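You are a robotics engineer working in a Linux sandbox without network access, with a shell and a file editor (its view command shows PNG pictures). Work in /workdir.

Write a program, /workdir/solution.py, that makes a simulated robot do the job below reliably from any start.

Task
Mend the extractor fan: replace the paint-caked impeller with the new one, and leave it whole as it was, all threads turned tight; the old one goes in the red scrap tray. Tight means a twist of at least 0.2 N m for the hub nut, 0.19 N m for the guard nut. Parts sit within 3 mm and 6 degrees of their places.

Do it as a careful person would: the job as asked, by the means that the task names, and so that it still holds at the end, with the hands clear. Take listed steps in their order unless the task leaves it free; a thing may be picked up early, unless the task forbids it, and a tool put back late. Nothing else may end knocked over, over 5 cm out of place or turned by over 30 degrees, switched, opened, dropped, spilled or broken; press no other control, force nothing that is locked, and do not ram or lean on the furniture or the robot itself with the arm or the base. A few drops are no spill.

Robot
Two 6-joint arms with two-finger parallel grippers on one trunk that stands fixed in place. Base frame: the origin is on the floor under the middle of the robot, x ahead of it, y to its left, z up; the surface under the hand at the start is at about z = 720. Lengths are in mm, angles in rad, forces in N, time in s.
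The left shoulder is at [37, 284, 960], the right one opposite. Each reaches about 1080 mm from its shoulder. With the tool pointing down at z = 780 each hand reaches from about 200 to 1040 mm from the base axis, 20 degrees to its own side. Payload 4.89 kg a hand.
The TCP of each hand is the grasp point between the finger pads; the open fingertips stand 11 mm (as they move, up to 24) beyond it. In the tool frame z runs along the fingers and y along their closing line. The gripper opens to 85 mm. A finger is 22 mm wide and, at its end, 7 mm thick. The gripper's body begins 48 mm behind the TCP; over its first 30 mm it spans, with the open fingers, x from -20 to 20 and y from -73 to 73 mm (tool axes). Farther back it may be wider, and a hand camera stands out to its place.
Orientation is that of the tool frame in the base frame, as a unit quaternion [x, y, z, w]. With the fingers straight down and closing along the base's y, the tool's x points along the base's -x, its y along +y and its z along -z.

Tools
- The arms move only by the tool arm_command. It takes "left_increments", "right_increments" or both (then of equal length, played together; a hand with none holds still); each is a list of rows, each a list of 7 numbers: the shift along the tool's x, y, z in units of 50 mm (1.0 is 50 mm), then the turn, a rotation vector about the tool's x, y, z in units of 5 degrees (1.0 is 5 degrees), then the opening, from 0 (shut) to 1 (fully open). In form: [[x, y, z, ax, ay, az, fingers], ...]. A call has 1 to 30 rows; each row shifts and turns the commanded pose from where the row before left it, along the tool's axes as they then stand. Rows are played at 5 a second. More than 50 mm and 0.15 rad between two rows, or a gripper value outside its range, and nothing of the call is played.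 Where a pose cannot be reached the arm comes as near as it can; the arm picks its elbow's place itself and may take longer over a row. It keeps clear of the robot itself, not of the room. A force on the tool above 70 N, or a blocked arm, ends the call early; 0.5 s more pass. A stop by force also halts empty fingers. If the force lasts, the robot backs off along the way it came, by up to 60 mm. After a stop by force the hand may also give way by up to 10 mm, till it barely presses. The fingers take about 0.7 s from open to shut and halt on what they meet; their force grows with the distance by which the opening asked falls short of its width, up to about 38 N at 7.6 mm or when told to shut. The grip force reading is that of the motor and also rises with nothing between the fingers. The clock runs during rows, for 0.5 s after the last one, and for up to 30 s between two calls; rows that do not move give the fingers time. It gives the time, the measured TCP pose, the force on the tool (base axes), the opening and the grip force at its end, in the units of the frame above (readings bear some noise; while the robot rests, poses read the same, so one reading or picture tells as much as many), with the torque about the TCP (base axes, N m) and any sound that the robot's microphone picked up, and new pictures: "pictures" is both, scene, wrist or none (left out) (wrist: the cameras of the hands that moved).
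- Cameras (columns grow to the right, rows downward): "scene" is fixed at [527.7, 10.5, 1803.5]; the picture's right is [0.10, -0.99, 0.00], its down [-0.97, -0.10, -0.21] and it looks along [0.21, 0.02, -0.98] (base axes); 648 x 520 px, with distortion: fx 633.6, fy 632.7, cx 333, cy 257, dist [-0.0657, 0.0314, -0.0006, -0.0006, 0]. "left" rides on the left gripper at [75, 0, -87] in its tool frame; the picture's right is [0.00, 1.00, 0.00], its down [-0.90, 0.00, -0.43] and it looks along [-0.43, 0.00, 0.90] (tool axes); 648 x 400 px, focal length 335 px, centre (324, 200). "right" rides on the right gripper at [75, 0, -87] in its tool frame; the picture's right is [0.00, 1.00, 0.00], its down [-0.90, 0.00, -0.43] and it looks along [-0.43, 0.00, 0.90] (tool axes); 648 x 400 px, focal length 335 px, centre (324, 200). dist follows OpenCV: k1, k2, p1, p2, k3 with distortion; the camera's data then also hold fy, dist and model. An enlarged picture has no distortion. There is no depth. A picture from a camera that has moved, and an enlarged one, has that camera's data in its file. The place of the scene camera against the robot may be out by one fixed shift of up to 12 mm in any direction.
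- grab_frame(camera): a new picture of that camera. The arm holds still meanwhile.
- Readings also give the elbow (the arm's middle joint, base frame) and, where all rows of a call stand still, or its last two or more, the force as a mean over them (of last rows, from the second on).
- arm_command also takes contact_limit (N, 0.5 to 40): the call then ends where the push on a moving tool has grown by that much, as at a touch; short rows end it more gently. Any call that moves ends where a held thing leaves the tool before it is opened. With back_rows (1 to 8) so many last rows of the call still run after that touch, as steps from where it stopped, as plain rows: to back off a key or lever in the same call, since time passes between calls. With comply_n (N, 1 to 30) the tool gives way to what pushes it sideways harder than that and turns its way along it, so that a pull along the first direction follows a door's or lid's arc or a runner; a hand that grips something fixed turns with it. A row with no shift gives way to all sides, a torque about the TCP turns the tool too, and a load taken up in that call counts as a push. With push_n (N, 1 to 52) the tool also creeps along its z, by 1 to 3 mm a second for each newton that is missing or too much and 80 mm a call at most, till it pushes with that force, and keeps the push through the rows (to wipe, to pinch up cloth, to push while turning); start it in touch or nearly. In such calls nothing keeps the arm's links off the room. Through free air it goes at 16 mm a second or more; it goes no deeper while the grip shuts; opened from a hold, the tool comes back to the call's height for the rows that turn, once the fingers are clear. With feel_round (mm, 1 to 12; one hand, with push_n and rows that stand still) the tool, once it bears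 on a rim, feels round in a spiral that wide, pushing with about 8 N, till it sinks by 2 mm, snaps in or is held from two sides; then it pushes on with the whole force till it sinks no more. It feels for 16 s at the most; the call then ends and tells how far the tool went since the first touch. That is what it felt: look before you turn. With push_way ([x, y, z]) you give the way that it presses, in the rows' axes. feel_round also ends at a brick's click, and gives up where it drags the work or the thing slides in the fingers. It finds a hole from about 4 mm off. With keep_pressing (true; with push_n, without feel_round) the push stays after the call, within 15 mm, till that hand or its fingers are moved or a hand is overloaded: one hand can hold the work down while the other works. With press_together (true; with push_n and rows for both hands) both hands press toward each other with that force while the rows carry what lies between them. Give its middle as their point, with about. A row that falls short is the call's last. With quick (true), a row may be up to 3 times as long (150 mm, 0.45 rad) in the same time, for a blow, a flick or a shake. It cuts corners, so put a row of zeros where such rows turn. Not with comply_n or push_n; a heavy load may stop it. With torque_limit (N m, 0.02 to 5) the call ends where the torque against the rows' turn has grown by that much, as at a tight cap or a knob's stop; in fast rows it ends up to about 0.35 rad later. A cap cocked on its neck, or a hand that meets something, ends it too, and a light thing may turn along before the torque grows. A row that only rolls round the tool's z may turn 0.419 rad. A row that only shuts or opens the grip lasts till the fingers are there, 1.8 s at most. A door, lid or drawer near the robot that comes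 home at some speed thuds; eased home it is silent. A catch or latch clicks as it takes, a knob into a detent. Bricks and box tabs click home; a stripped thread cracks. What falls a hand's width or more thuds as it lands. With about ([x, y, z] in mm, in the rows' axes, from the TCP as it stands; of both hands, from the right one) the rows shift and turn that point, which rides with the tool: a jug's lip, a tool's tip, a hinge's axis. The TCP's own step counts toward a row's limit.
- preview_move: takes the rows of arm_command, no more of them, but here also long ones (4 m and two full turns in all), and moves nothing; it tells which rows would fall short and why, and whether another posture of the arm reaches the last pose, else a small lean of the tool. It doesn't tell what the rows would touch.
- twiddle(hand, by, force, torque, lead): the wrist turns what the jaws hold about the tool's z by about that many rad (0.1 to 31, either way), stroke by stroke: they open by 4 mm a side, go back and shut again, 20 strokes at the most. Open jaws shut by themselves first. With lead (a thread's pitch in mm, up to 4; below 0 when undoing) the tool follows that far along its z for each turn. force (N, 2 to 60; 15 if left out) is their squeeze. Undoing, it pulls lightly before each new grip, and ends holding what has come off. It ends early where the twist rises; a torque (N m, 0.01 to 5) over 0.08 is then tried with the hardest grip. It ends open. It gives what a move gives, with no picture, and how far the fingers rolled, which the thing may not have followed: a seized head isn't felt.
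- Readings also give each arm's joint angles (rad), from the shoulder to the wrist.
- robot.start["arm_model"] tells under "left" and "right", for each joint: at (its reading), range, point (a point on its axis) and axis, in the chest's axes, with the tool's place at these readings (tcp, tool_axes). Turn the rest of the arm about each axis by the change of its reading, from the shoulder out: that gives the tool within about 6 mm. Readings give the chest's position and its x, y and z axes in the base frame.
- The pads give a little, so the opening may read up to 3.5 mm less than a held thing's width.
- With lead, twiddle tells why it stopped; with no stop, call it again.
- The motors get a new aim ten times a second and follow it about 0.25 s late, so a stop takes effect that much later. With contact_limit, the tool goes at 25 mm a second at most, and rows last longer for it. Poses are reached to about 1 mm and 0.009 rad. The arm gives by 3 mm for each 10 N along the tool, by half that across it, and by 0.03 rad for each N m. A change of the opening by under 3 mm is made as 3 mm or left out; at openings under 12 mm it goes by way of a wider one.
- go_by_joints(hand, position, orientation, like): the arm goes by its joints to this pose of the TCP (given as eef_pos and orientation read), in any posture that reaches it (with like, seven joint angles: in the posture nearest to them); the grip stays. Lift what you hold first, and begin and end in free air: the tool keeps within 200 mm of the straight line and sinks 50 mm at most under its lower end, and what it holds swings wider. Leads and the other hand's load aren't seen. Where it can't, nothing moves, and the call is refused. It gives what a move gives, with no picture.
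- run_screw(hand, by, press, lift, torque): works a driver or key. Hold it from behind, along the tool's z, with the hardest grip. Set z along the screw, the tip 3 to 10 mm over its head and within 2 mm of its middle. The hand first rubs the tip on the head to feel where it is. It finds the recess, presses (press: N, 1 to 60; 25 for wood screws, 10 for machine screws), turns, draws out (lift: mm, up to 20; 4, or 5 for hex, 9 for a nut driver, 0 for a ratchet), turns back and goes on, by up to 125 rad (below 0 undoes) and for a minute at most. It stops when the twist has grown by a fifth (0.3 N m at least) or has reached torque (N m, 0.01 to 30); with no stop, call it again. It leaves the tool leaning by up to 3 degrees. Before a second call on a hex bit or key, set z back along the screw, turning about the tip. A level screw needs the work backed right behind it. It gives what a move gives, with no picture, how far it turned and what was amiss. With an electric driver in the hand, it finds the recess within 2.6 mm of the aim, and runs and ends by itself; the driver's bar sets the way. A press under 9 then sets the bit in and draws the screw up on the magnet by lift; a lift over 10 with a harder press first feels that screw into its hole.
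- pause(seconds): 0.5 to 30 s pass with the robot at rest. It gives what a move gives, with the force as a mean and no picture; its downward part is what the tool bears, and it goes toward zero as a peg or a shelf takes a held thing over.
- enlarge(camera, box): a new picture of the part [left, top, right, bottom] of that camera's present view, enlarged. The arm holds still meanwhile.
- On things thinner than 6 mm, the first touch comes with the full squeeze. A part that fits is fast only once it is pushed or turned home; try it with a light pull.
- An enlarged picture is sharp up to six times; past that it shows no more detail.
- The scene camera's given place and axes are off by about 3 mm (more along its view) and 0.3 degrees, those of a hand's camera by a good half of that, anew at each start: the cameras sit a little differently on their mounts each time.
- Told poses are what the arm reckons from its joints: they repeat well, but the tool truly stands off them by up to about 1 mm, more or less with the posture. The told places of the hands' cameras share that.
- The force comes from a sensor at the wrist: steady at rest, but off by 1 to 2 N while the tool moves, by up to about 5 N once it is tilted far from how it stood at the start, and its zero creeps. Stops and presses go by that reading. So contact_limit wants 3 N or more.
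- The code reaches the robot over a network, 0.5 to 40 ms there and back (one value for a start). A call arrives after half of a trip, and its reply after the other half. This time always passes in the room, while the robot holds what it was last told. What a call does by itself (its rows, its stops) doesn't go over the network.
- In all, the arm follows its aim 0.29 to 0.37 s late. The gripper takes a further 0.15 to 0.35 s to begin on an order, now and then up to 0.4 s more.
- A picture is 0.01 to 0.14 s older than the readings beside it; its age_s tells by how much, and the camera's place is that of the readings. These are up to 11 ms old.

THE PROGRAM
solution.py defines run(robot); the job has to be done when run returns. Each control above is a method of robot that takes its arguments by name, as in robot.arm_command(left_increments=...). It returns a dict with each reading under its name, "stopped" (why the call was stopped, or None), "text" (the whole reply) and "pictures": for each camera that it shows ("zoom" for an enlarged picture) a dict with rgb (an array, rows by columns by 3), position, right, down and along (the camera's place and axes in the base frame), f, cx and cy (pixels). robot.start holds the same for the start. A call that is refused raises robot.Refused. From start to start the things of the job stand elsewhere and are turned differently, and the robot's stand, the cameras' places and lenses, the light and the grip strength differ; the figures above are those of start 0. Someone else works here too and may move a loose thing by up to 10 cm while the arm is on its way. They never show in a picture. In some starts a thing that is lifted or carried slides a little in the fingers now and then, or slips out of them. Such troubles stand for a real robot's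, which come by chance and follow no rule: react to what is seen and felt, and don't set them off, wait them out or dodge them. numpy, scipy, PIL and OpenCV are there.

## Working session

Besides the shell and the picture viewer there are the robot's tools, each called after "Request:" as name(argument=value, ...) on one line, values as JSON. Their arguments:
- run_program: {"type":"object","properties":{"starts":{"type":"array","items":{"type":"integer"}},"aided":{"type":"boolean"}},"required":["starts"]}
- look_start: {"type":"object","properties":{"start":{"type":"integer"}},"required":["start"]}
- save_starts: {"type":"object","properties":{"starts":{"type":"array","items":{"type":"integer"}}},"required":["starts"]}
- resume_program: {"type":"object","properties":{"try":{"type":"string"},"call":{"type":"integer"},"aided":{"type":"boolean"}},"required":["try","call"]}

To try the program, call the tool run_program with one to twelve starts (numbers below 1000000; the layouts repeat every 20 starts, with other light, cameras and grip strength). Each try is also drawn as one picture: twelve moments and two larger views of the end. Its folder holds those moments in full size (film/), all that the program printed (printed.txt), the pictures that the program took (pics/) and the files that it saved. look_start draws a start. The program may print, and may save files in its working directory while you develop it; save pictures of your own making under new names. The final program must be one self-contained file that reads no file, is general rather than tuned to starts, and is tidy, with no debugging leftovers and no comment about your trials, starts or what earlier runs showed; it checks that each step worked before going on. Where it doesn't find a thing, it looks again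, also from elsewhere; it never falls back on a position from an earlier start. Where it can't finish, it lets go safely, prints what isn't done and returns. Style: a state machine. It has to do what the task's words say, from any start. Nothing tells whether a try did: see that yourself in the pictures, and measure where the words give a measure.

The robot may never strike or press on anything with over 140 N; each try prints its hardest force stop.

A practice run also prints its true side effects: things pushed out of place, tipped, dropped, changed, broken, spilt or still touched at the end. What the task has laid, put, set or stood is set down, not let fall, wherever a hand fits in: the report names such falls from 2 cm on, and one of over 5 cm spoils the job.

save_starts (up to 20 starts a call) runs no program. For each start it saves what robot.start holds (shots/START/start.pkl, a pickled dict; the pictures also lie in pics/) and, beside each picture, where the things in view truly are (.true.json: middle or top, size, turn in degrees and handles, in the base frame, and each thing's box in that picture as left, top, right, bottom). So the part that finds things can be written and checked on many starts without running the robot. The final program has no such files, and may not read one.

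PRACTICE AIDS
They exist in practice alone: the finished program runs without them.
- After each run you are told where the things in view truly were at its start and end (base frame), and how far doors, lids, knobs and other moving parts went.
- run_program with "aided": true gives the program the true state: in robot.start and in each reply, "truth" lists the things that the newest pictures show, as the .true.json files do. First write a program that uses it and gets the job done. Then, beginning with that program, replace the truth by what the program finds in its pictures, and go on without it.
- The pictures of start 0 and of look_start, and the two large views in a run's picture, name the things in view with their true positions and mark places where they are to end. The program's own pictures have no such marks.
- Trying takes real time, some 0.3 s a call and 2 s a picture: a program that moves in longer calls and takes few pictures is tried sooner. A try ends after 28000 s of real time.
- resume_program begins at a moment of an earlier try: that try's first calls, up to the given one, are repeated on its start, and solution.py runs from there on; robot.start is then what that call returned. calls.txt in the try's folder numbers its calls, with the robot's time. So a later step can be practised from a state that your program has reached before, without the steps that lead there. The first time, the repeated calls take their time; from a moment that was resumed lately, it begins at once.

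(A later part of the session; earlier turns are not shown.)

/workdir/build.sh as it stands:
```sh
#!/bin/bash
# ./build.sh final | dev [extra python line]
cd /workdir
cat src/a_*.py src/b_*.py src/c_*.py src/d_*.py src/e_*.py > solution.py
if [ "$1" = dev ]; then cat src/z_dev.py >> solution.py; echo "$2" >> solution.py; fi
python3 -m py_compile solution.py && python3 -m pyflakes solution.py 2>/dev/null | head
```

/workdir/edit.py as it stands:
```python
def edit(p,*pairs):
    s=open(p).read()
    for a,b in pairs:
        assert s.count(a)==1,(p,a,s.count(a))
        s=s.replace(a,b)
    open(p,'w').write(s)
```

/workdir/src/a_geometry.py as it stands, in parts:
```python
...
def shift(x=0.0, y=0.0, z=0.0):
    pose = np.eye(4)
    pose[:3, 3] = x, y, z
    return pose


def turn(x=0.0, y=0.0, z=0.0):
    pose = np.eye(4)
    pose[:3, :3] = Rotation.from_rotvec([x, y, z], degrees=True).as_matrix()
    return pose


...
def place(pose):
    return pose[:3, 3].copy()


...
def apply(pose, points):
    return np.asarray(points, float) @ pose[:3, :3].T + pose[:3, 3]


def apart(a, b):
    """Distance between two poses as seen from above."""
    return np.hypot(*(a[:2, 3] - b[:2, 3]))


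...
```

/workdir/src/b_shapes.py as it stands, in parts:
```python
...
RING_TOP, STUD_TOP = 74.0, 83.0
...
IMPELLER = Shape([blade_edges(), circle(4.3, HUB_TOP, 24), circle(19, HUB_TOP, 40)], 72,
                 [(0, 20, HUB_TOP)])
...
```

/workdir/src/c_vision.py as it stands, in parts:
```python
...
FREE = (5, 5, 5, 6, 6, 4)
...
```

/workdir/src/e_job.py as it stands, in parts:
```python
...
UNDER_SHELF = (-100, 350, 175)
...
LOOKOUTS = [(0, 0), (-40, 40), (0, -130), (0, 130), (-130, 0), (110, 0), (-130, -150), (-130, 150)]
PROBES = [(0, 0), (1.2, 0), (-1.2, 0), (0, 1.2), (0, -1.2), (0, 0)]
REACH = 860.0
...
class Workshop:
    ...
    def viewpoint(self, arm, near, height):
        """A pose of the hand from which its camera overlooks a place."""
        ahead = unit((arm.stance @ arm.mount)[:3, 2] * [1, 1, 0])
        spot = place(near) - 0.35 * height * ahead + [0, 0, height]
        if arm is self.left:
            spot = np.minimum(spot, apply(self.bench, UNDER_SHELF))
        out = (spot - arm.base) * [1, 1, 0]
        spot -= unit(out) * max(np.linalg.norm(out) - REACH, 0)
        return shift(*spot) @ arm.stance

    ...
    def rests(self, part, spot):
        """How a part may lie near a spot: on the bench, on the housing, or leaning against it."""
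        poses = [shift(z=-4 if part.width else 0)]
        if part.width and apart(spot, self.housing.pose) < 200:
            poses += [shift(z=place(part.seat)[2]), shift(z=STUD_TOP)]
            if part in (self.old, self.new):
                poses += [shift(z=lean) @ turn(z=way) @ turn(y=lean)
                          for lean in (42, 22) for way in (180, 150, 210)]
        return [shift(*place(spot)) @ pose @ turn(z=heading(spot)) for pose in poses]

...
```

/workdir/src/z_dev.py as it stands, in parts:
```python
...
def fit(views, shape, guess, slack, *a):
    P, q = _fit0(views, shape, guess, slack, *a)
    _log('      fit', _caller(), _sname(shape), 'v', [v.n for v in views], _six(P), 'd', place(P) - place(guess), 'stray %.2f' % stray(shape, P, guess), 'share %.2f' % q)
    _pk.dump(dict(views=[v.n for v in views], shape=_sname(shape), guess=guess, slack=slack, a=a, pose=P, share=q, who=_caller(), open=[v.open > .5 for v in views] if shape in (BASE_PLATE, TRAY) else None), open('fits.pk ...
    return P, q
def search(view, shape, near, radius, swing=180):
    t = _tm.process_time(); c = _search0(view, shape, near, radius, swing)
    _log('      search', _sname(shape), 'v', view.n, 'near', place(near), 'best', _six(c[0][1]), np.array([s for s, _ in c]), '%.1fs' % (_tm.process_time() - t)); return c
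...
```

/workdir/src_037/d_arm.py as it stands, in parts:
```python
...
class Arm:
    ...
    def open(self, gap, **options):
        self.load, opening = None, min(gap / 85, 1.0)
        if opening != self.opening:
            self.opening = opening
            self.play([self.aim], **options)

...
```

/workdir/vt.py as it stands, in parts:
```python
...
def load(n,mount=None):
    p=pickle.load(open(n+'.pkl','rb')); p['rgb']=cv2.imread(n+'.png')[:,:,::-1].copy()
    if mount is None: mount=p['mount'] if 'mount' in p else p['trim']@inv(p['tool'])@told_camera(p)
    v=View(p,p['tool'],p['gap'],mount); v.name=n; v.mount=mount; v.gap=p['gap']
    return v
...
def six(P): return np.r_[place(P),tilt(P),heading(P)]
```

View /tmp/m.png

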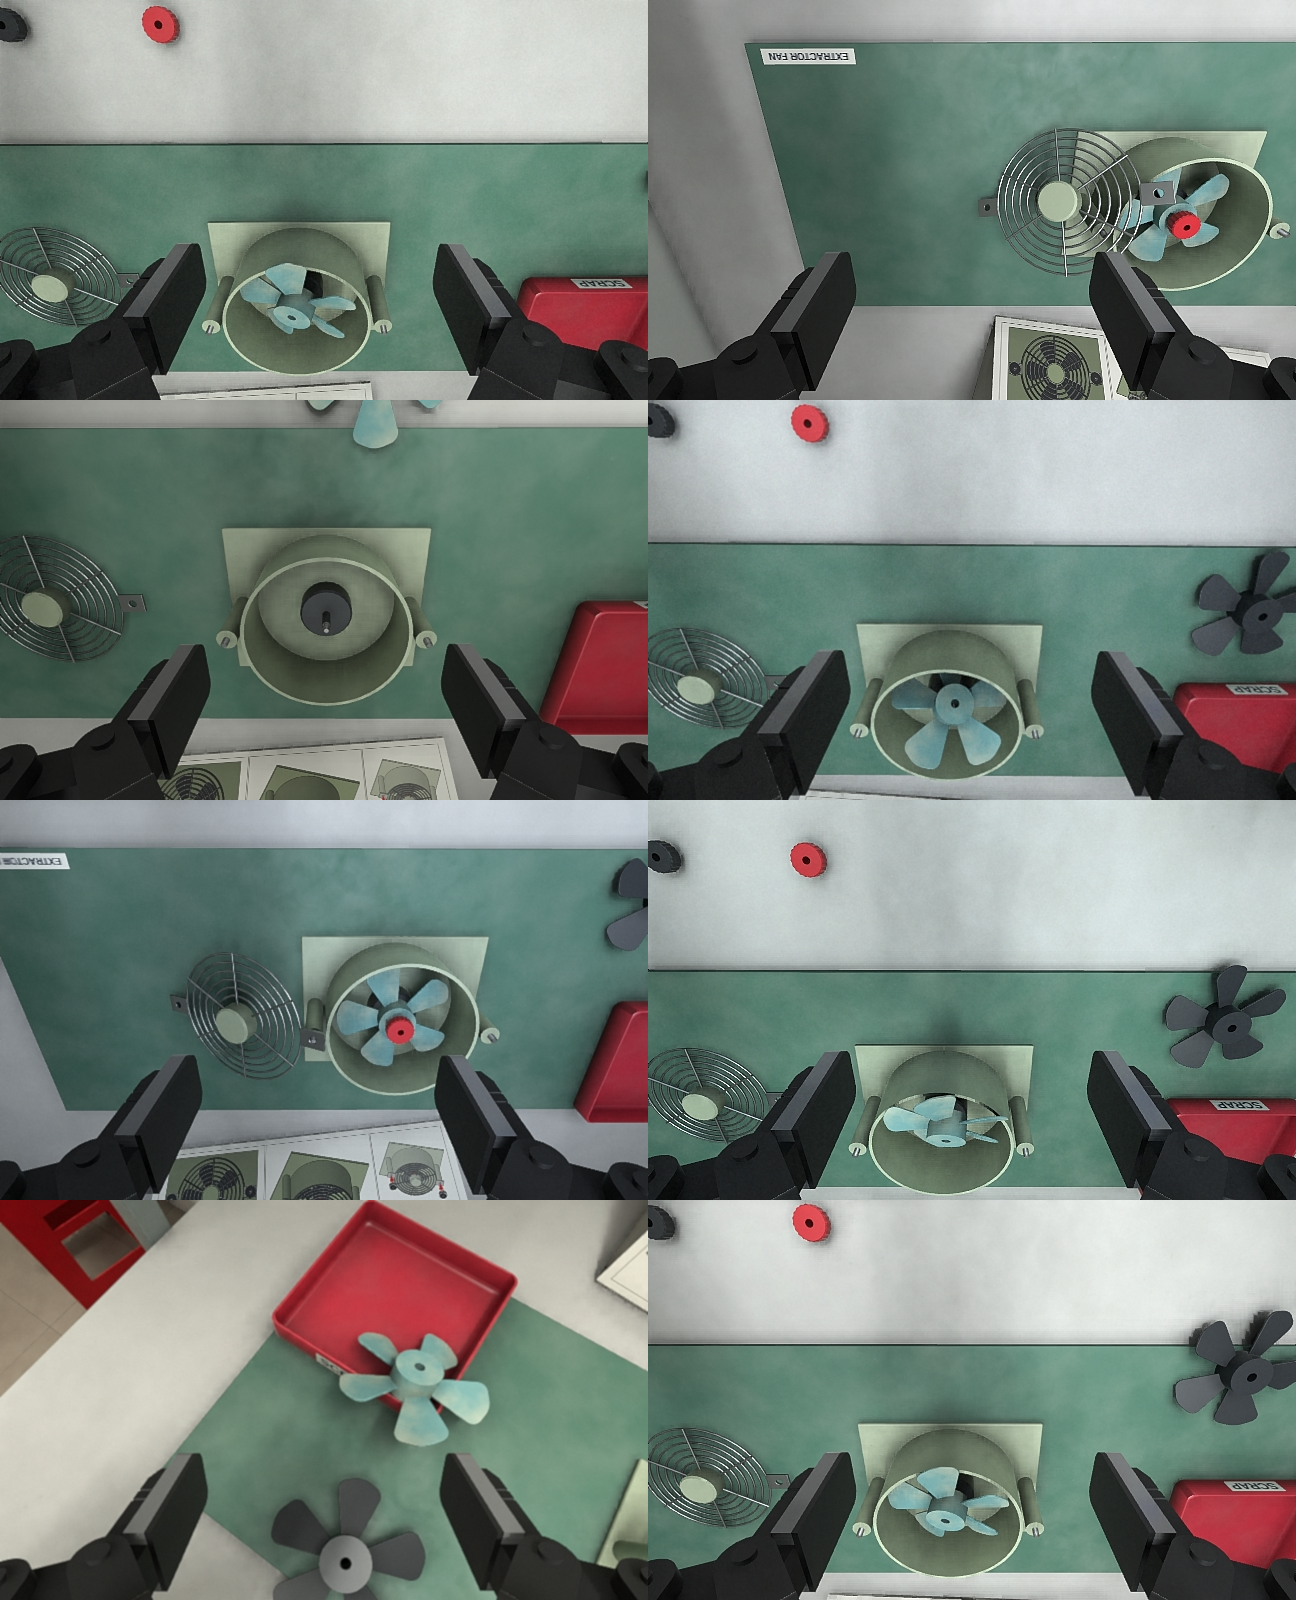

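```bash
cd /workdir && cat > exp/tilt2.py <<'E'
import sys; sys.path.insert(0,'/workdir'); exec(open('/workdir/vt.py').read())
cases=[('040',33,60,(825,-145),(805,-149,794,23)),('040',41,47,(825,-45),(792,-42,805,25)),('040',42,58,(845,200),(845,197,763,23)),('040',45,60,(775,-145),(755,-148,795,19)),('039',23,60,(760,-45),(709,-44,771,38)),('039',29,45,(720,-95),(671,-109,775,49)),('040',35,45,(825,-95),None),('040',40,65,(825,-95),None)]
shape=IMPELLER
for r,s,n,xy,truth in cases:
    v=load('runs/%s_start%d/v/%03d'%(r,s,n)); t0=time.time()
    H=[(z,0,0) for z in (-4,28,83)]+[(z,t,d) for z,t,ds in ((22,22,range(0,360,45)),(55,22,range(0,360,45)),(45,45,(150,180,210))) for d in ds]
    print(s,'truth',truth)
    for z,t,d in H:
        near=shift(*xy,728+z)@turn(z=d)@turn(y=t)
        for sc,p in search(v,shape,near,161):
            if sc<.3: continue
            sc,p=search(v,shape,p,6)[0]
            if sc<.4: continue
            p3,q=fit([v],shape,p,FREE,(4,2,1)); print('  ',(z,t,d),'%.2f'%sc,'fit',six(p3),'%.2f'%q,'re %.2f'%search(v,shape,p3,2,3)[0][0])
E
python3 exp/tilt2.py
```

```text
33 truth (805, -149, 794, 23)
   (22, 22, 0) 0.46 fit [ 978.81 -163.87  748.09   21.8    28.32] 0.67 re 0.41
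   (22, 22, 0) 0.41 fit [ 974.89 -212.18  750.8    19.54   27.42] 0.62 re 0.37
   (22, 22, 315) 0.53 fit [ 823.57 -146.03  763.28   20.92  -28.97] 0.73 re 0.64
   (55, 22, 0) 0.45 fit [ 930.06 -135.04  781.29   21.47   24.51] 0.74 re 0.45
   (55, 22, 0) 0.41 fit [ 928.91 -201.44  782.96   20.79   26.58] 0.60 re 0.39
   (55, 22, 0) 0.45 fit [ 929.6  -154.12  782.68   20.59   20.92] 0.61 re 0.44
   (55, 22, 315) 0.69 fit [ 804.14 -143.43  782.76   22.34  -28.5 ] 0.94 re 0.73
41 truth (792, -42, 805, 25)
   (22, 22, 0) 0.42 fit [829.41 -41.23 757.63  22.23 -28.73] 0.61 re 0.48
   (22, 22, 0) 0.41 fit [943.34  67.19 750.01  19.15  17.43] 0.50 re 0.36
   (55, 22, 0) 0.54 fit [791.99 -37.65 790.57  24.71 -28.98] 0.94 re 0.69
   (55, 22, 0) 0.41 fit [893.46  61.53 784.3   20.2   11.26] 0.44 re 0.43
42 truth (845, 197, 763, 23)
   (-4, 0, 0) 0.84 fit [695.44 169.33 729.21   0.2   19.31] 0.96 re 0.88
   (28, 0, 0) 0.51 fit [695.49 169.47 730.07   0.25  19.34] 0.95 re 0.87
   (22, 22, 0) 0.68 fit [838.26 199.48 753.17  22.6   -7.85] 0.98 re 0.83
   (22, 22, 0) 0.59 fit [695.36 169.36 729.83   0.51  19.31] 0.95 re 0.87
   (22, 22, 45) 0.55 fit [695.4  169.3  729.86   0.42  19.36] 0.96 re 0.87
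   (22, 22, 45) 0.56 fit [838.28 199.45 753.11  22.61  67.98] 0.98 re 0.83
   (22, 22, 90) 0.57 fit [695.45 169.33 729.83   0.16  91.39] 0.96 re 0.87
   (22, 22, 135) 0.59 fit [698.98 168.55 734.37   8.77  94.49] 0.67 re 0.76
   (22, 22, 180) 0.52 fit [699.91 169.46 735.15  10.3  165.83] 0.63 re 0.74
   (22, 22, 225) 0.57 fit [ 695.6   169.51  729.83    0.64 -124.76] 0.99 re 0.88
   (22, 22, 270) 0.58 fit [ 697.45  175.46  740.48   11.72 -125.04] 0.55 re 0.70
   (22, 22, 315) 0.60 fit [695.43 169.49 729.98   0.52 -52.74] 0.96 re 0.87
   (55, 22, 0) 0.48 fit [837.59 199.52 754.44  22.81  -7.88] 0.99 re 0.83
   (55, 22, 0) 0.45 fit [691.71 177.34 776.86  17.36  15.63] 0.26 re 0.49
   (55, 22, 45) 0.42 fit [693.22 170.72 772.28  18.87  21.86] 0.29 re 0.47
   (55, 22, 90) 0.46 fit [695.48 169.39 730.72   0.44  91.38] 0.97 re 0.87
   (55, 22, 135) 0.43 fit [709.81 170.77 773.32  28.83  98.92] 0.27 re 0.52
   (55, 22, 270) 0.44 fit [ 698.88  185.25  774.05   24.55 -131.95] 0.29 re 0.52
   (55, 22, 315) 0.47 fit [695.45 169.61 730.94   0.68 -52.69] 0.94 re 0.87
45 truth (755, -148, 795, 19)
   (22, 22, 315) 0.45 fit [ 782.78 -142.62  755.61   20.11  -21.35] 0.58 re 0.56
   (55, 22, 315) 0.54 fit [ 754.55 -143.49  782.93   18.44  -28.87] 0.96 re 0.78
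23 truth (709, -44, 771, 38)
   (22, 22, 90) 0.40 fit [708.19 -46.69 746.83  19.98 122.46] 0.51 re 0.43
   (22, 22, 135) 0.51 fit [716.84 -43.52 759.22  36.55 111.08] 0.79 re 0.86
   (22, 22, 180) 0.49 fit [ 716.99  -43.31  759.86   37.21 -165.17] 0.99 re 0.86
   (22, 22, 225) 0.43 fit [ 712.45  -32.02  751.51   25.85 -100.82] 0.48 re 0.42
   (45, 45, 150) 0.61 fit [716.79 -43.34 760.87  37.48 110.67] 0.99 re 0.85
   (45, 45, 180) 0.54 fit [ 716.83  -43.31  760.8    37.48 -165.08] 0.99 re 0.84
29 truth (671, -109, 775, 49)
   (45, 45, 180) 0.44 fit [ 679.   -102.36  769.5    49.   -179.  ] 0.99 re 0.80
   (45, 45, 210) 0.66 fit [ 678.99 -102.33  769.51   49.03 -179.07] 0.99 re 0.80
35 truth None
40 truth None
   (-4, 0, 0) 0.53 fit [836.73 -89.35 733.95   1.88 -18.07] 0.58 re 0.59
   (28, 0, 0) 0.68 fit [825.22 -94.83 755.6    0.47 -18.25] 0.76 re 0.67
   (22, 22, 45) 0.41 fit [831.67 -96.55 754.02  19.63  57.95] 0.46 re 0.44
   (22, 22, 90) 0.40 fit [835.5  -96.1  749.2   22.06 125.36] 0.40 re 0.40
   (22, 22, 270) 0.42 fit [831.73 -85.17 749.49  18.04 -82.24] 0.42 re 0.45
   (55, 22, 90) 0.41 fit [ 817.44 -106.86  783.96   22.12  122.15] 0.36 re 0.42
```

```bash
cd /workdir && python3 - <<'E'
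from edit import edit
edit('src/e_job.py',
("""PROBES = [(0, 0), (1.2, 0)""","""LEANING = [shift(z=height) @ turn(z=way) @ turn(y=lean)
           for height, lean, ways in ((45, 45, (150, 180, 210)), (55, 22, range(0, 360, 45)),
                                      (22, 22, range(0, 360, 45))) for way in ways]
PROBES = [(0, 0), (1.2, 0)"""),
("""        \"\"\"How a part may lie near a spot: on the bench, on the housing, or leaning against it.\"\"\"
        poses = [shift(z=-4 if part.width else 0)]
        if part.width and apart(spot, self.housing.pose) < 200:
            poses += [shift(z=place(part.seat)[2]), shift(z=STUD_TOP)]
            if part in (self.old, self.new):
                poses += [shift(z=lean) @ turn(z=way) @ turn(y=lean)
                          for lean in (42, 22) for way in (180, 150, 210)]
""","""        \"\"\"How a part may lie near a spot: on the bench, on the housing, or leaning on a rim.\"\"\"
        poses = [shift(z=-4 if part.width else 0)]
        if part.width and apart(spot, self.housing.pose) < 200:
            poses += [shift(z=place(part.seat)[2]), shift(z=STUD_TOP)]
        if part in (self.old, self.new):
            poses += LEANING
"""),
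("""            spot = np.minimum(spot, apply(self.bench, UNDER_SHELF))
""","""            spot = np.minimum(spot, apply(self.bench, UNDER_SHELF))
        else:
            spot[1] = min(spot[1], 0)       # The left arm waits on its own side.
"""))
E
./build.sh dev "DROPTEST = [('tray', 7), ('old', 7), ('old', 7), ('hub', 7)]; ATTEMPTS = 4"
```

```text
(no output)
```

Request:
run_program(starts=[46,47,48,49,50,52,53,54,56,57,58,59], aided=true)

```text
start 46: the program ran to its end; ended at 1203 s after 729 calls; force stops 0; side effects: none; picture: runs/041_start46/film.png
truly, at the start (base frame, mm): new impeller middle [639.0, 203.0, 740.0], turned 12.0 degrees; fan guard middle [775.0, -145.0, 811.0], turned -90.0 degrees; hub nut middle [775.0, -145.0, 788.0], turned -90.0 degrees; guard nut middle [775.0, -59.0, 813.0], turned -90.0 degrees; guard nut middle [775.0, -231.0, 813.0], turned -90.0 degrees; paint-caked impeller middle [775.0, -148.0, 768.0], turned -90.0 degrees; fan scrap top [853.0, 201.0, 732.0], turned -90.0 degrees; red scrap tray middle [853.0, 201.0, 743.0], turned -90.0 degrees; fan housing middle [775.0, -145.0, 770.0], turned -90.0 degrees; extractor fan board middle [775.0, -145.0, 724.0], turned -90.0 degrees
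truly, at the end (base frame, mm): new impeller middle [639.0, 203.0, 740.0], turned 12.0 degrees; fan guard middle [777.0, -434.0, 737.0], turned -90.0 degrees; hub nut middle [505.0, -256.0, 728.0], turned 135.0 degrees; guard nut middle [505.0, -384.0, 728.0], turned 136.0 degrees; guard nut middle [505.0, -517.0, 728.0], turned 135.0 degrees; paint-caked impeller middle [757.0, -131.0, 775.0], turned -113.0 degrees; fan scrap top [853.0, 201.0, 732.0], turned -90.0 degrees; red scrap tray middle [853.0, 201.0, 743.0], turned -90.0 degrees
While trying to drop test 0: the old impeller slipped out of the fingers.
While trying to drop test 1: the old impeller slipped out of the fingers.
While trying to drop test 2: the old impeller slipped out of the fingers.
While trying to drop test 3: the old impeller slipped out of the fingers.
While trying to drop test 4: the old impeller slipped out of the fingers.
While trying to drop test 5: the old impeller slipped out of the fingers.
While trying to drop test 5: the old impeller is nowhere to be seen.
While trying to drop test 5: the old impeller is nowhere to be seen.
While trying to drop test 5: the old impeller is nowhere to be seen.
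Not done: drop test 5, drop test 6.

start 47: the program ran to its end; ended at 981 s after 617 calls; force stops 0; side effects: none; picture: runs/041_start47/film.png
truly, at the start (base frame, mm): new impeller middle [685.0, 230.0, 734.0], turned -98.0 degrees; fan guard middle [875.0, -145.0, 811.0], turned -90.0 degrees; hub nut middle [875.0, -145.0, 788.0], turned -90.0 degrees; guard nut middle [875.0, -59.0, 813.0], turned -90.0 degrees; guard nut middle [875.0, -231.0, 813.0], turned -90.0 degrees; paint-caked impeller middle [875.0, -148.0, 768.0], turned -90.0 degrees; fan scrap top [919.0, 84.0, 732.0], turned 46.0 degrees
truly, at the end (base frame, mm): new impeller middle [685.0, 230.0, 734.0], turned -98.0 degrees; fan guard middle [874.0, -434.0, 737.0], turned -90.0 degrees; guard nut middle [602.0, -382.0, 728.0], turned 134.0 degrees; guard nut middle [605.0, -515.0, 728.0], turned 135.0 degrees; paint-caked impeller middle [875.0, -148.0, 768.0], turned -88.0 degrees; fan scrap top [919.0, 84.0, 732.0], turned 46.0 degrees
While trying to drop test 0: the hub nut slipped out of the fingers.
While trying to drop test 1: the hub nut slipped out of the fingers.
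While trying to drop test 2: the hub nut slipped out of the fingers.
While trying to drop test 3: the hub nut slipped out of the fingers.
While trying to drop test 3: the right arm fell short of its goal.
While trying to drop test 3: the right arm fell short of its goal.
While trying to drop test 3: the right arm fell short of its goal.
Not done: drop test 3, drop test 4, drop test 5, drop test 6.

start 48: the program ran to its end; ended at 917 s after 609 calls; force stops 0; side effects: none; picture: runs/041_start48/film.png
truly, at the start (base frame, mm): new impeller middle [719.0, 132.0, 740.0], turned -103.0 degrees; fan guard middle [825.0, -95.0, 811.0], turned -90.0 degrees; hub nut middle [825.0, -95.0, 788.0], turned -90.0 degrees; guard nut middle [825.0, -9.0, 813.0], turned -90.0 degrees; guard nut middle [825.0, -181.0, 813.0], turned -90.0 degrees; paint-caked impeller middle [825.0, -98.0, 768.0], turned -90.0 degrees; fan scrap top [903.0, 251.0, 732.0], turned -90.0 degrees; fan housing middle [825.0, -95.0, 770.0], turned -90.0 degrees; extractor fan board middle [825.0, -95.0, 724.0], turned -90.0 degrees
truly, at the end (base frame, mm): new impeller middle [719.0, 132.0, 740.0], turned -103.0 degrees; fan guard middle [826.0, -384.0, 737.0], turned -90.0 degrees; hub nut middle [556.0, -205.0, 728.0], turned 135.0 degrees; guard nut middle [554.0, -334.0, 728.0], turned 136.0 degrees; guard nut middle [555.0, -465.0, 728.0], turned 135.0 degrees; paint-caked impeller middle [807.0, 167.0, 765.0], turned -70.0 degrees; fan scrap top [897.0, 227.0, 732.0], turned -85.0 degrees; red scrap tray middle [897.0, 227.0, 743.0], turned -85.0 degrees
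While trying to drop test 0: the old impeller slipped out of the fingers.
While trying to drop test 1: the old impeller slipped out of the fingers.
While trying to drop test 2: the old impeller slipped out of the fingers.
While trying to drop test 3: the old impeller slipped out of the fingers.
While trying to drop test 4: the old impeller slipped out of the fingers.
While trying to drop test 4: the fingers did not get round the old impeller.
While trying to drop test 4: the fingers did not get round the old impeller.
While trying to drop test 4: the fingers did not get round the old impeller.
Not done: drop test 4, drop test 5, drop test 6.

start 49: the program ran to its end; ended at 1083 s after 613 calls; force stops 0; side effects: none; picture: runs/041_start49/film.png
truly, at the start (base frame, mm): new impeller middle [589.0, 271.0, 737.0], turned -140.0 degrees; fan guard middle [775.0, -95.0, 811.0], turned -90.0 degrees; hub nut middle [775.0, -95.0, 788.0], turned -90.0 degrees; guard nut middle [775.0, -9.0, 813.0], turned -90.0 degrees; guard nut middle [775.0, -181.0, 813.0], turned -90.0 degrees; paint-caked impeller middle [775.0, -98.0, 768.0], turned -90.0 degrees; fan scrap top [853.0, 251.0, 732.0], turned -90.0 degrees; red scrap tray middle [853.0, 251.0, 743.0], turned -90.0 degrees; fan housing middle [775.0, -95.0, 770.0], turned -90.0 degrees; extractor fan board middle [775.0, -95.0, 724.0], turned -90.0 degrees
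truly, at the end (base frame, mm): new impeller middle [589.0, 271.0, 737.0], turned -140.0 degrees; fan guard middle [775.0, -385.0, 737.0], turned -90.0 degrees; hub nut middle [505.0, -205.0, 728.0], turned 135.0 degrees; guard nut middle [505.0, -334.0, 728.0], turned 135.0 degrees; guard nut middle [505.0, -464.0, 728.0], turned 30.0 degrees; paint-caked impeller middle [685.0, -97.0, 784.0], turned -89.0 degrees; fan scrap top [853.0, 251.0, 732.0], turned -90.0 degrees; red scrap tray middle [853.0, 251.0, 743.0], turned -90.0 degrees
While trying to take off the second guard nut: the second guard nut slipped out of the fingers.
While trying to drop test 0: the old impeller slipped out of the fingers.
While trying to drop test 1: the fingers did not get round the old impeller.
While trying to drop test 1: the old impeller slipped out of the fingers.
While trying to drop test 2: the old impeller slipped out of the fingers.
While trying to drop test 2: the old impeller is nowhere to be seen.
While trying to drop test 2: the old impeller is nowhere to be seen.
While trying to drop test 2: the old impeller is nowhere to be seen.
Not done: drop test 2, drop test 3, drop test 4, drop test 5, drop test 6.

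start 50: the program ran to its end; ended at 73 s after 57 calls; force stops 0; side effects: none; picture: runs/041_start50/film.png
truly, at the start (base frame, mm): new impeller middle [599.0, 243.0, 738.0], turned -130.0 degrees; fan guard middle [775.0, -145.0, 811.0], turned -90.0 degrees; hub nut middle [775.0, -145.0, 788.0], turned -90.0 degrees; guard nut middle [775.0, -59.0, 813.0], turned -90.0 degrees; guard nut middle [775.0, -231.0, 813.0], turned -90.0 degrees; paint-caked impeller middle [775.0, -148.0, 768.0], turned -90.0 degrees; fan scrap top [853.0, 201.0, 732.0], turned -90.0 degrees; red scrap tray middle [853.0, 201.0, 743.0], turned -90.0 degrees; fan housing middle [775.0, -145.0, 770.0], turned -90.0 degrees; extractor fan board middle [775.0, -145.0, 724.0], turned -90.0 degrees
truly, at the end (base frame, mm): new impeller middle [599.0, 243.0, 738.0], turned -130.0 degrees; fan guard middle [775.0, -145.0, 811.0], turned -90.0 degrees; hub nut middle [775.0, -145.0, 788.0], turned -90.0 degrees; guard nut middle [775.0, -59.0, 813.0], turned -90.0 degrees; guard nut middle [775.0, -231.0, 813.0], turned -90.0 degrees; paint-caked impeller middle [775.0, -148.0, 768.0], turned -90.0 degrees; red scrap tray middle [853.0, 201.0, 743.0], turned -90.0 degrees
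While trying to find the new impeller: the left camera's views of the fan disagree.
While trying to find the new impeller: the left camera's views of the fan disagree.
While trying to find the new impeller: the left camera's views of the fan disagree.
While trying to find the new impeller: the left camera's views of the fan disagree.
Not done: find the new impeller, take off the first guard nut, take off the second guard nut, take off the guard, take off the hub nut, take off the old impeller, drop test 0, drop test 1, drop test 2, drop test 3, drop test 4, drop test 5, drop test 6.

start 52: the program ran to its end; ended at 1070 s after 693 calls; force stops 0; side effects: none; picture: runs/041_start52/film.png
truly, at the start (base frame, mm): new impeller middle [729.0, 241.0, 739.0], turned 10.0 degrees; fan guard middle [825.0, -195.0, 811.0], turned -90.0 degrees; hub nut middle [825.0, -195.0, 788.0], turned -90.0 degrees; guard nut middle [825.0, -109.0, 813.0], turned -90.0 degrees; guard nut middle [825.0, -281.0, 813.0], turned -90.0 degrees; paint-caked impeller middle [825.0, -198.0, 768.0], turned -90.0 degrees; fan scrap top [903.0, 151.0, 732.0], turned -90.0 degrees; fan housing middle [825.0, -195.0, 770.0], turned -90.0 degrees; extractor fan board middle [825.0, -195.0, 724.0], turned -90.0 degrees; red scrap tray middle [903.0, 151.0, 743.0], turned -90.0 degrees
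truly, at the end (base frame, mm): new impeller middle [729.0, 241.0, 739.0], turned 10.0 degrees; fan guard middle [825.0, -485.0, 737.0], turned -90.0 degrees; hub nut middle [555.0, -305.0, 728.0], turned 134.0 degrees; guard nut middle [556.0, -436.0, 728.0], turned 134.0 degrees; guard nut middle [556.0, -565.0, 728.0], turned 135.0 degrees; paint-caked impeller middle [566.0, -138.0, 732.0], turned -79.0 degrees; fan scrap top [903.0, 151.0, 732.0], turned -90.0 degrees
While trying to drop test 0: the old impeller slipped out of the fingers.
While trying to drop test 1: the old impeller slipped out of the fingers.
While trying to drop test 2: the old impeller slipped out of the fingers.
While trying to drop test 3: the old impeller slipped out of the fingers.
While trying to drop test 4: the old impeller slipped out of the fingers.
While trying to drop test 5: the old impeller slipped out of the fingers.
While trying to drop test 6: the old impeller slipped out of the fingers.
The fan is mended.

start 53: the program ran to its end; ended at 1195 s after 733 calls; force stops 0; side effects: none; picture: runs/041_start53/film.png
truly, at the start (base frame, mm): new impeller middle [689.0, 272.0, 740.0], turned -13.0 degrees; fan guard middle [825.0, -145.0, 811.0], turned -90.0 degrees; hub nut middle [825.0, -145.0, 788.0], turned -90.0 degrees; guard nut middle [825.0, -59.0, 813.0], turned -90.0 degrees; guard nut middle [825.0, -231.0, 813.0], turned -90.0 degrees; paint-caked impeller middle [825.0, -148.0, 768.0], turned -90.0 degrees; fan scrap top [903.0, 201.0, 732.0], turned -90.0 degrees; fan housing middle [825.0, -145.0, 770.0], turned -90.0 degrees; red scrap tray middle [903.0, 201.0, 743.0], turned -90.0 degrees; extractor fan board middle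 [825.0, -145.0, 724.0], turned -90.0 degrees
truly, at the end (base frame, mm): new impeller middle [689.0, 272.0, 740.0], turned -13.0 degrees; fan guard middle [826.0, -435.0, 737.0], turned -89.0 degrees; hub nut middle [556.0, -255.0, 728.0], turned 135.0 degrees; guard nut middle [556.0, -386.0, 728.0], turned 134.0 degrees; guard nut middle [556.0, -516.0, 728.0], turned 135.0 degrees; paint-caked impeller middle [566.0, -87.0, 732.0], turned -75.0 degrees; fan scrap top [903.0, 201.0, 732.0], turned -90.0 degrees
While trying to drop test 0: the old impeller slipped out of the fingers.
While trying to drop test 1: the old impeller slipped out of the fingers.
While trying to drop test 2: the old impeller slipped out of the fingers.
While trying to drop test 3: the old impeller slipped out of the fingers.
While trying to drop test 4: the old impeller slipped out of the fingers.
While trying to drop test 5: the old impeller slid in the fingers.
While trying to drop test 6: the old impeller slipped out of the fingers.
The fan is mended.

start 54: the program ran to its end; ended at 898 s after 538 calls; force stops 3, the hardest at 131 N; side effects: none; picture: runs/041_start54/film.png
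truly, at the start (base frame, mm): new impeller middle [646.0, 202.0, 738.0], turned -51.0 degrees; fan guard middle [825.0, -95.0, 811.0], turned -90.0 degrees; guard nut middle [825.0, -9.0, 813.0], turned -90.0 degrees; guard nut middle [825.0, -181.0, 813.0], turned -90.0 degrees; paint-caked impeller middle [825.0, -98.0, 768.0], turned -90.0 degrees; fan scrap top [903.0, 251.0, 732.0], turned -90.0 degrees; red scrap tray middle [903.0, 251.0, 743.0], turned -90.0 degrees; fan housing middle [825.0, -95.0, 770.0], turned -90.0 degrees; extractor fan board middle [825.0, -95.0, 724.0], turned -90.0 degrees
truly, at the end (base frame, mm): new impeller middle [646.0, 202.0, 738.0], turned -51.0 degrees; fan guard middle [823.0, -384.0, 737.0], turned -91.0 degrees; hub nut middle [555.0, -204.0, 728.0], turned 119.0 degrees; guard nut middle [554.0, -334.0, 728.0], turned 110.0 degrees; guard nut middle [553.0, -463.0, 728.0], turned 135.0 degrees; paint-caked impeller middle [805.0, -93.0, 794.0], turned -118.0 degrees; fan scrap top [903.0, 251.0, 732.0], turned -90.0 degrees
While trying to drop test 0: the old impeller slipped out of the fingers.
While trying to drop test 0: the fingers did not get round the old impeller.
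While trying to drop test 1: the old impeller slipped out of the fingers.
While trying to drop test 2: the old impeller slipped out of the fingers.
While trying to drop test 2: the right arm was stopped in row 9 (right hand): the force on the tool passed its limit at 93 N (the readings are from after the stop) (forearm on the other arm); the commanded pose is now the measured one.
While trying to drop test 2: the right arm was stopped in row 10 (right hand): the force on the tool passed its limit at 114 N (the readings are from after the stop) (forearm on the other arm); the commanded pose is now the measured one.
While trying to drop test 2: the right arm was stopped in row 10 (right hand): the force on the tool passed its limit at 131 N (the readings are from after the stop) (forearm on the other arm); the commanded pose is now the measured one.
Not done: drop test 2, drop test 3, drop test 4, drop test 5, drop test 6.

start 56: the program ran to its end; ended at 1052 s after 710 calls; force stops 0; side effects: none; picture: runs/041_start56/film.png
truly, at the start (base frame, mm): new impeller middle [722.0, 247.0, 740.0], turned -17.0 degrees; fan guard middle [825.0, -145.0, 811.0], turned -90.0 degrees; hub nut middle [825.0, -145.0, 788.0], turned -90.0 degrees; guard nut middle [825.0, -59.0, 813.0], turned -90.0 degrees; guard nut middle [825.0, -231.0, 813.0], turned -90.0 degrees; paint-caked impeller middle [825.0, -148.0, 768.0], turned -90.0 degrees; fan scrap top [903.0, 201.0, 732.0], turned -90.0 degrees; fan housing middle [825.0, -145.0, 770.0], turned -90.0 degrees; extractor fan board middle [825.0, -145.0, 724.0], turned -90.0 degrees
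truly, at the end (base frame, mm): new impeller middle [722.0, 247.0, 740.0], turned -17.0 degrees; fan guard middle [824.0, -435.0, 737.0], turned -90.0 degrees; hub nut middle [556.0, -255.0, 728.0], turned 135.0 degrees; guard nut middle [553.0, -384.0, 728.0], turned 135.0 degrees; guard nut middle [555.0, -515.0, 728.0], turned 135.0 degrees; paint-caked impeller middle [567.0, -88.0, 732.0], turned -60.0 degrees; fan scrap top [901.0, 182.0, 732.0], turned -87.0 degrees
While trying to drop test 0: the old impeller slipped out of the fingers.
While trying to drop test 1: the old impeller slipped out of the fingers.
While trying to drop test 2: the old impeller slipped out of the fingers.
While trying to drop test 3: the old impeller slipped out of the fingers.
While trying to drop test 4: the old impeller slipped out of the fingers.
While trying to drop test 5: the old impeller slipped out of the fingers.
While trying to drop test 6: the old impeller slipped out of the fingers.
While trying to drop test 6: the left arm was stopped in row 1 (left hand): the arm was blocked (forearm on something outside); the commanded pose is now the measured one.
The fan is mended.

start 57: the program ran to its end; ended at 1426 s after 883 calls; force stops 0; side effects: none; picture: runs/041_start57/film.png
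truly, at the start (base frame, mm): new impeller middle [695.0, 90.0, 740.0], turned 159.0 degrees; fan guard middle [825.0, -195.0, 811.0], turned -90.0 degrees; hub nut middle [825.0, -195.0, 788.0], turned -90.0 degrees; guard nut middle [825.0, -109.0, 813.0], turned -90.0 degrees; guard nut middle [825.0, -281.0, 813.0], turned -90.0 degrees; paint-caked impeller middle [825.0, -198.0, 768.0], turned -90.0 degrees; fan scrap top [903.0, 151.0, 732.0], turned -90.0 degrees; fan housing middle [825.0, -195.0, 770.0], turned -90.0 degrees
truly, at the end (base frame, mm): new impeller middle [695.0, 90.0, 740.0], turned 159.0 degrees; fan guard middle [825.0, -486.0, 737.0], turned -90.0 degrees; hub nut middle [555.0, -304.0, 728.0], turned 135.0 degrees; guard nut middle [554.0, -434.0, 728.0], turned 135.0 degrees; guard nut middle [555.0, -566.0, 728.0], turned 135.0 degrees; paint-caked impeller middle [805.0, -183.0, 776.0], turned -104.0 degrees; fan scrap top [903.0, 151.0, 732.0], turned -90.0 degrees
While trying to drop test 0: the old impeller slipped out of the fingers.
While trying to drop test 1: the old impeller slipped out of the fingers.
While trying to drop test 2: the old impeller slipped out of the fingers.
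While trying to drop test 3: the old impeller slipped out of the fingers.
While trying to drop test 4: the old impeller slipped out of the fingers.
While trying to drop test 4: the old impeller slipped out of the fingers.
While trying to drop test 5: the old impeller slipped out of the fingers.
While trying to drop test 6: the old impeller slipped out of the fingers.
While trying to drop test 6: the old impeller is nowhere to be seen.
While trying to drop test 6: the old impeller is nowhere to be seen.
While trying to drop test 6: the old impeller is nowhere to be seen.
Not done: drop test 6.

start 58: the program ran to its end; ended at 1064 s after 601 calls; force stops 0; side effects: none; picture: runs/041_start58/film.png
truly, at the start (base frame, mm): new impeller middle [601.0, 230.0, 738.0], turned 93.0 degrees; fan guard middle [775.0, -145.0, 811.0], turned -90.0 degrees; hub nut middle [775.0, -145.0, 788.0], turned -90.0 degrees; guard nut middle [775.0, -59.0, 813.0], turned -90.0 degrees; guard nut middle [775.0, -231.0, 813.0], turned -90.0 degrees; paint-caked impeller middle [775.0, -148.0, 768.0], turned -90.0 degrees; fan scrap top [853.0, 201.0, 732.0], turned -90.0 degrees; fan housing middle [775.0, -145.0, 770.0], turned -90.0 degrees; extractor fan board middle [775.0, -145.0, 724.0], turned -90.0 degrees
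truly, at the end (base frame, mm): new impeller middle [601.0, 230.0, 738.0], turned 93.0 degrees; fan guard middle [774.0, -435.0, 737.0], turned -90.0 degrees; hub nut middle [505.0, -254.0, 728.0], turned 148.0 degrees; guard nut middle [504.0, -384.0, 728.0], turned 135.0 degrees; guard nut middle [504.0, -515.0, 728.0], turned 134.0 degrees; paint-caked impeller middle [736.0, -138.0, 803.0], turned -105.0 degrees; fan scrap top [853.0, 201.0, 732.0], turned -90.0 degrees; red scrap tray middle [853.0, 201.0, 743.0], turned -90.0 degrees
While trying to drop test 0: the old impeller slipped out of the fingers.
While trying to drop test 1: the old impeller slipped out of the fingers.
While trying to drop test 2: the old impeller slipped out of the fingers.
While trying to drop test 3: the old impeller slipped out of the fingers.
While trying to drop test 3: the old impeller is nowhere to be seen.
While trying to drop test 3: the old impeller is nowhere to be seen.
While trying to drop test 3: the old impeller is nowhere to be seen.
Not done: drop test 3, drop test 4, drop test 5, drop test 6.

start 59: the program ran to its end; ended at 761 s after 426 calls; force stops 0; side effects: none; picture: runs/041_start59/film.png
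truly, at the start (base frame, mm): new impeller middle [672.0, 168.0, 740.0], turned 104.0 degrees; fan guard middle [775.0, -145.0, 811.0], turned -90.0 degrees; hub nut middle [775.0, -145.0, 788.0], turned -90.0 degrees; guard nut middle [775.0, -59.0, 813.0], turned -90.0 degrees; guard nut middle [775.0, -231.0, 813.0], turned -90.0 degrees; paint-caked impeller middle [775.0, -148.0, 768.0], turned -90.0 degrees; fan scrap top [853.0, 201.0, 732.0], turned -90.0 degrees; fan housing middle [775.0, -145.0, 770.0], turned -90.0 degrees; extractor fan board middle [775.0, -145.0, 724.0], turned -90.0 degrees; red scrap tray middle [853.0, 201.0, 743.0], turned -90.0 degrees
truly, at the end (base frame, mm): new impeller middle [672.0, 168.0, 740.0], turned 104.0 degrees; fan guard middle [775.0, -435.0, 737.0], turned -90.0 degrees; hub nut middle [721.0, -120.0, 746.0], turned -153.0 degrees; guard nut middle [506.0, -386.0, 728.0], turned 134.0 degrees; guard nut middle [506.0, -516.0, 728.0], turned 135.0 degrees; paint-caked impeller middle [775.0, -148.0, 768.0], turned -89.0 degrees; fan scrap top [853.0, 201.0, 732.0], turned -90.0 degrees; red scrap tray middle [853.0, 201.0, 743.0], turned -90.0 degrees
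While trying to drop test 0: the hub nut slipped out of the fingers.
While trying to drop test 0: the hub nut is nowhere to be seen.
While trying to drop test 0: the hub nut is nowhere to be seen.
While trying to drop test 0: the hub nut is nowhere to be seen.
Not done: drop test 0, drop test 1, drop test 2, drop test 3, drop test 4, drop test 5, drop test 6.
```

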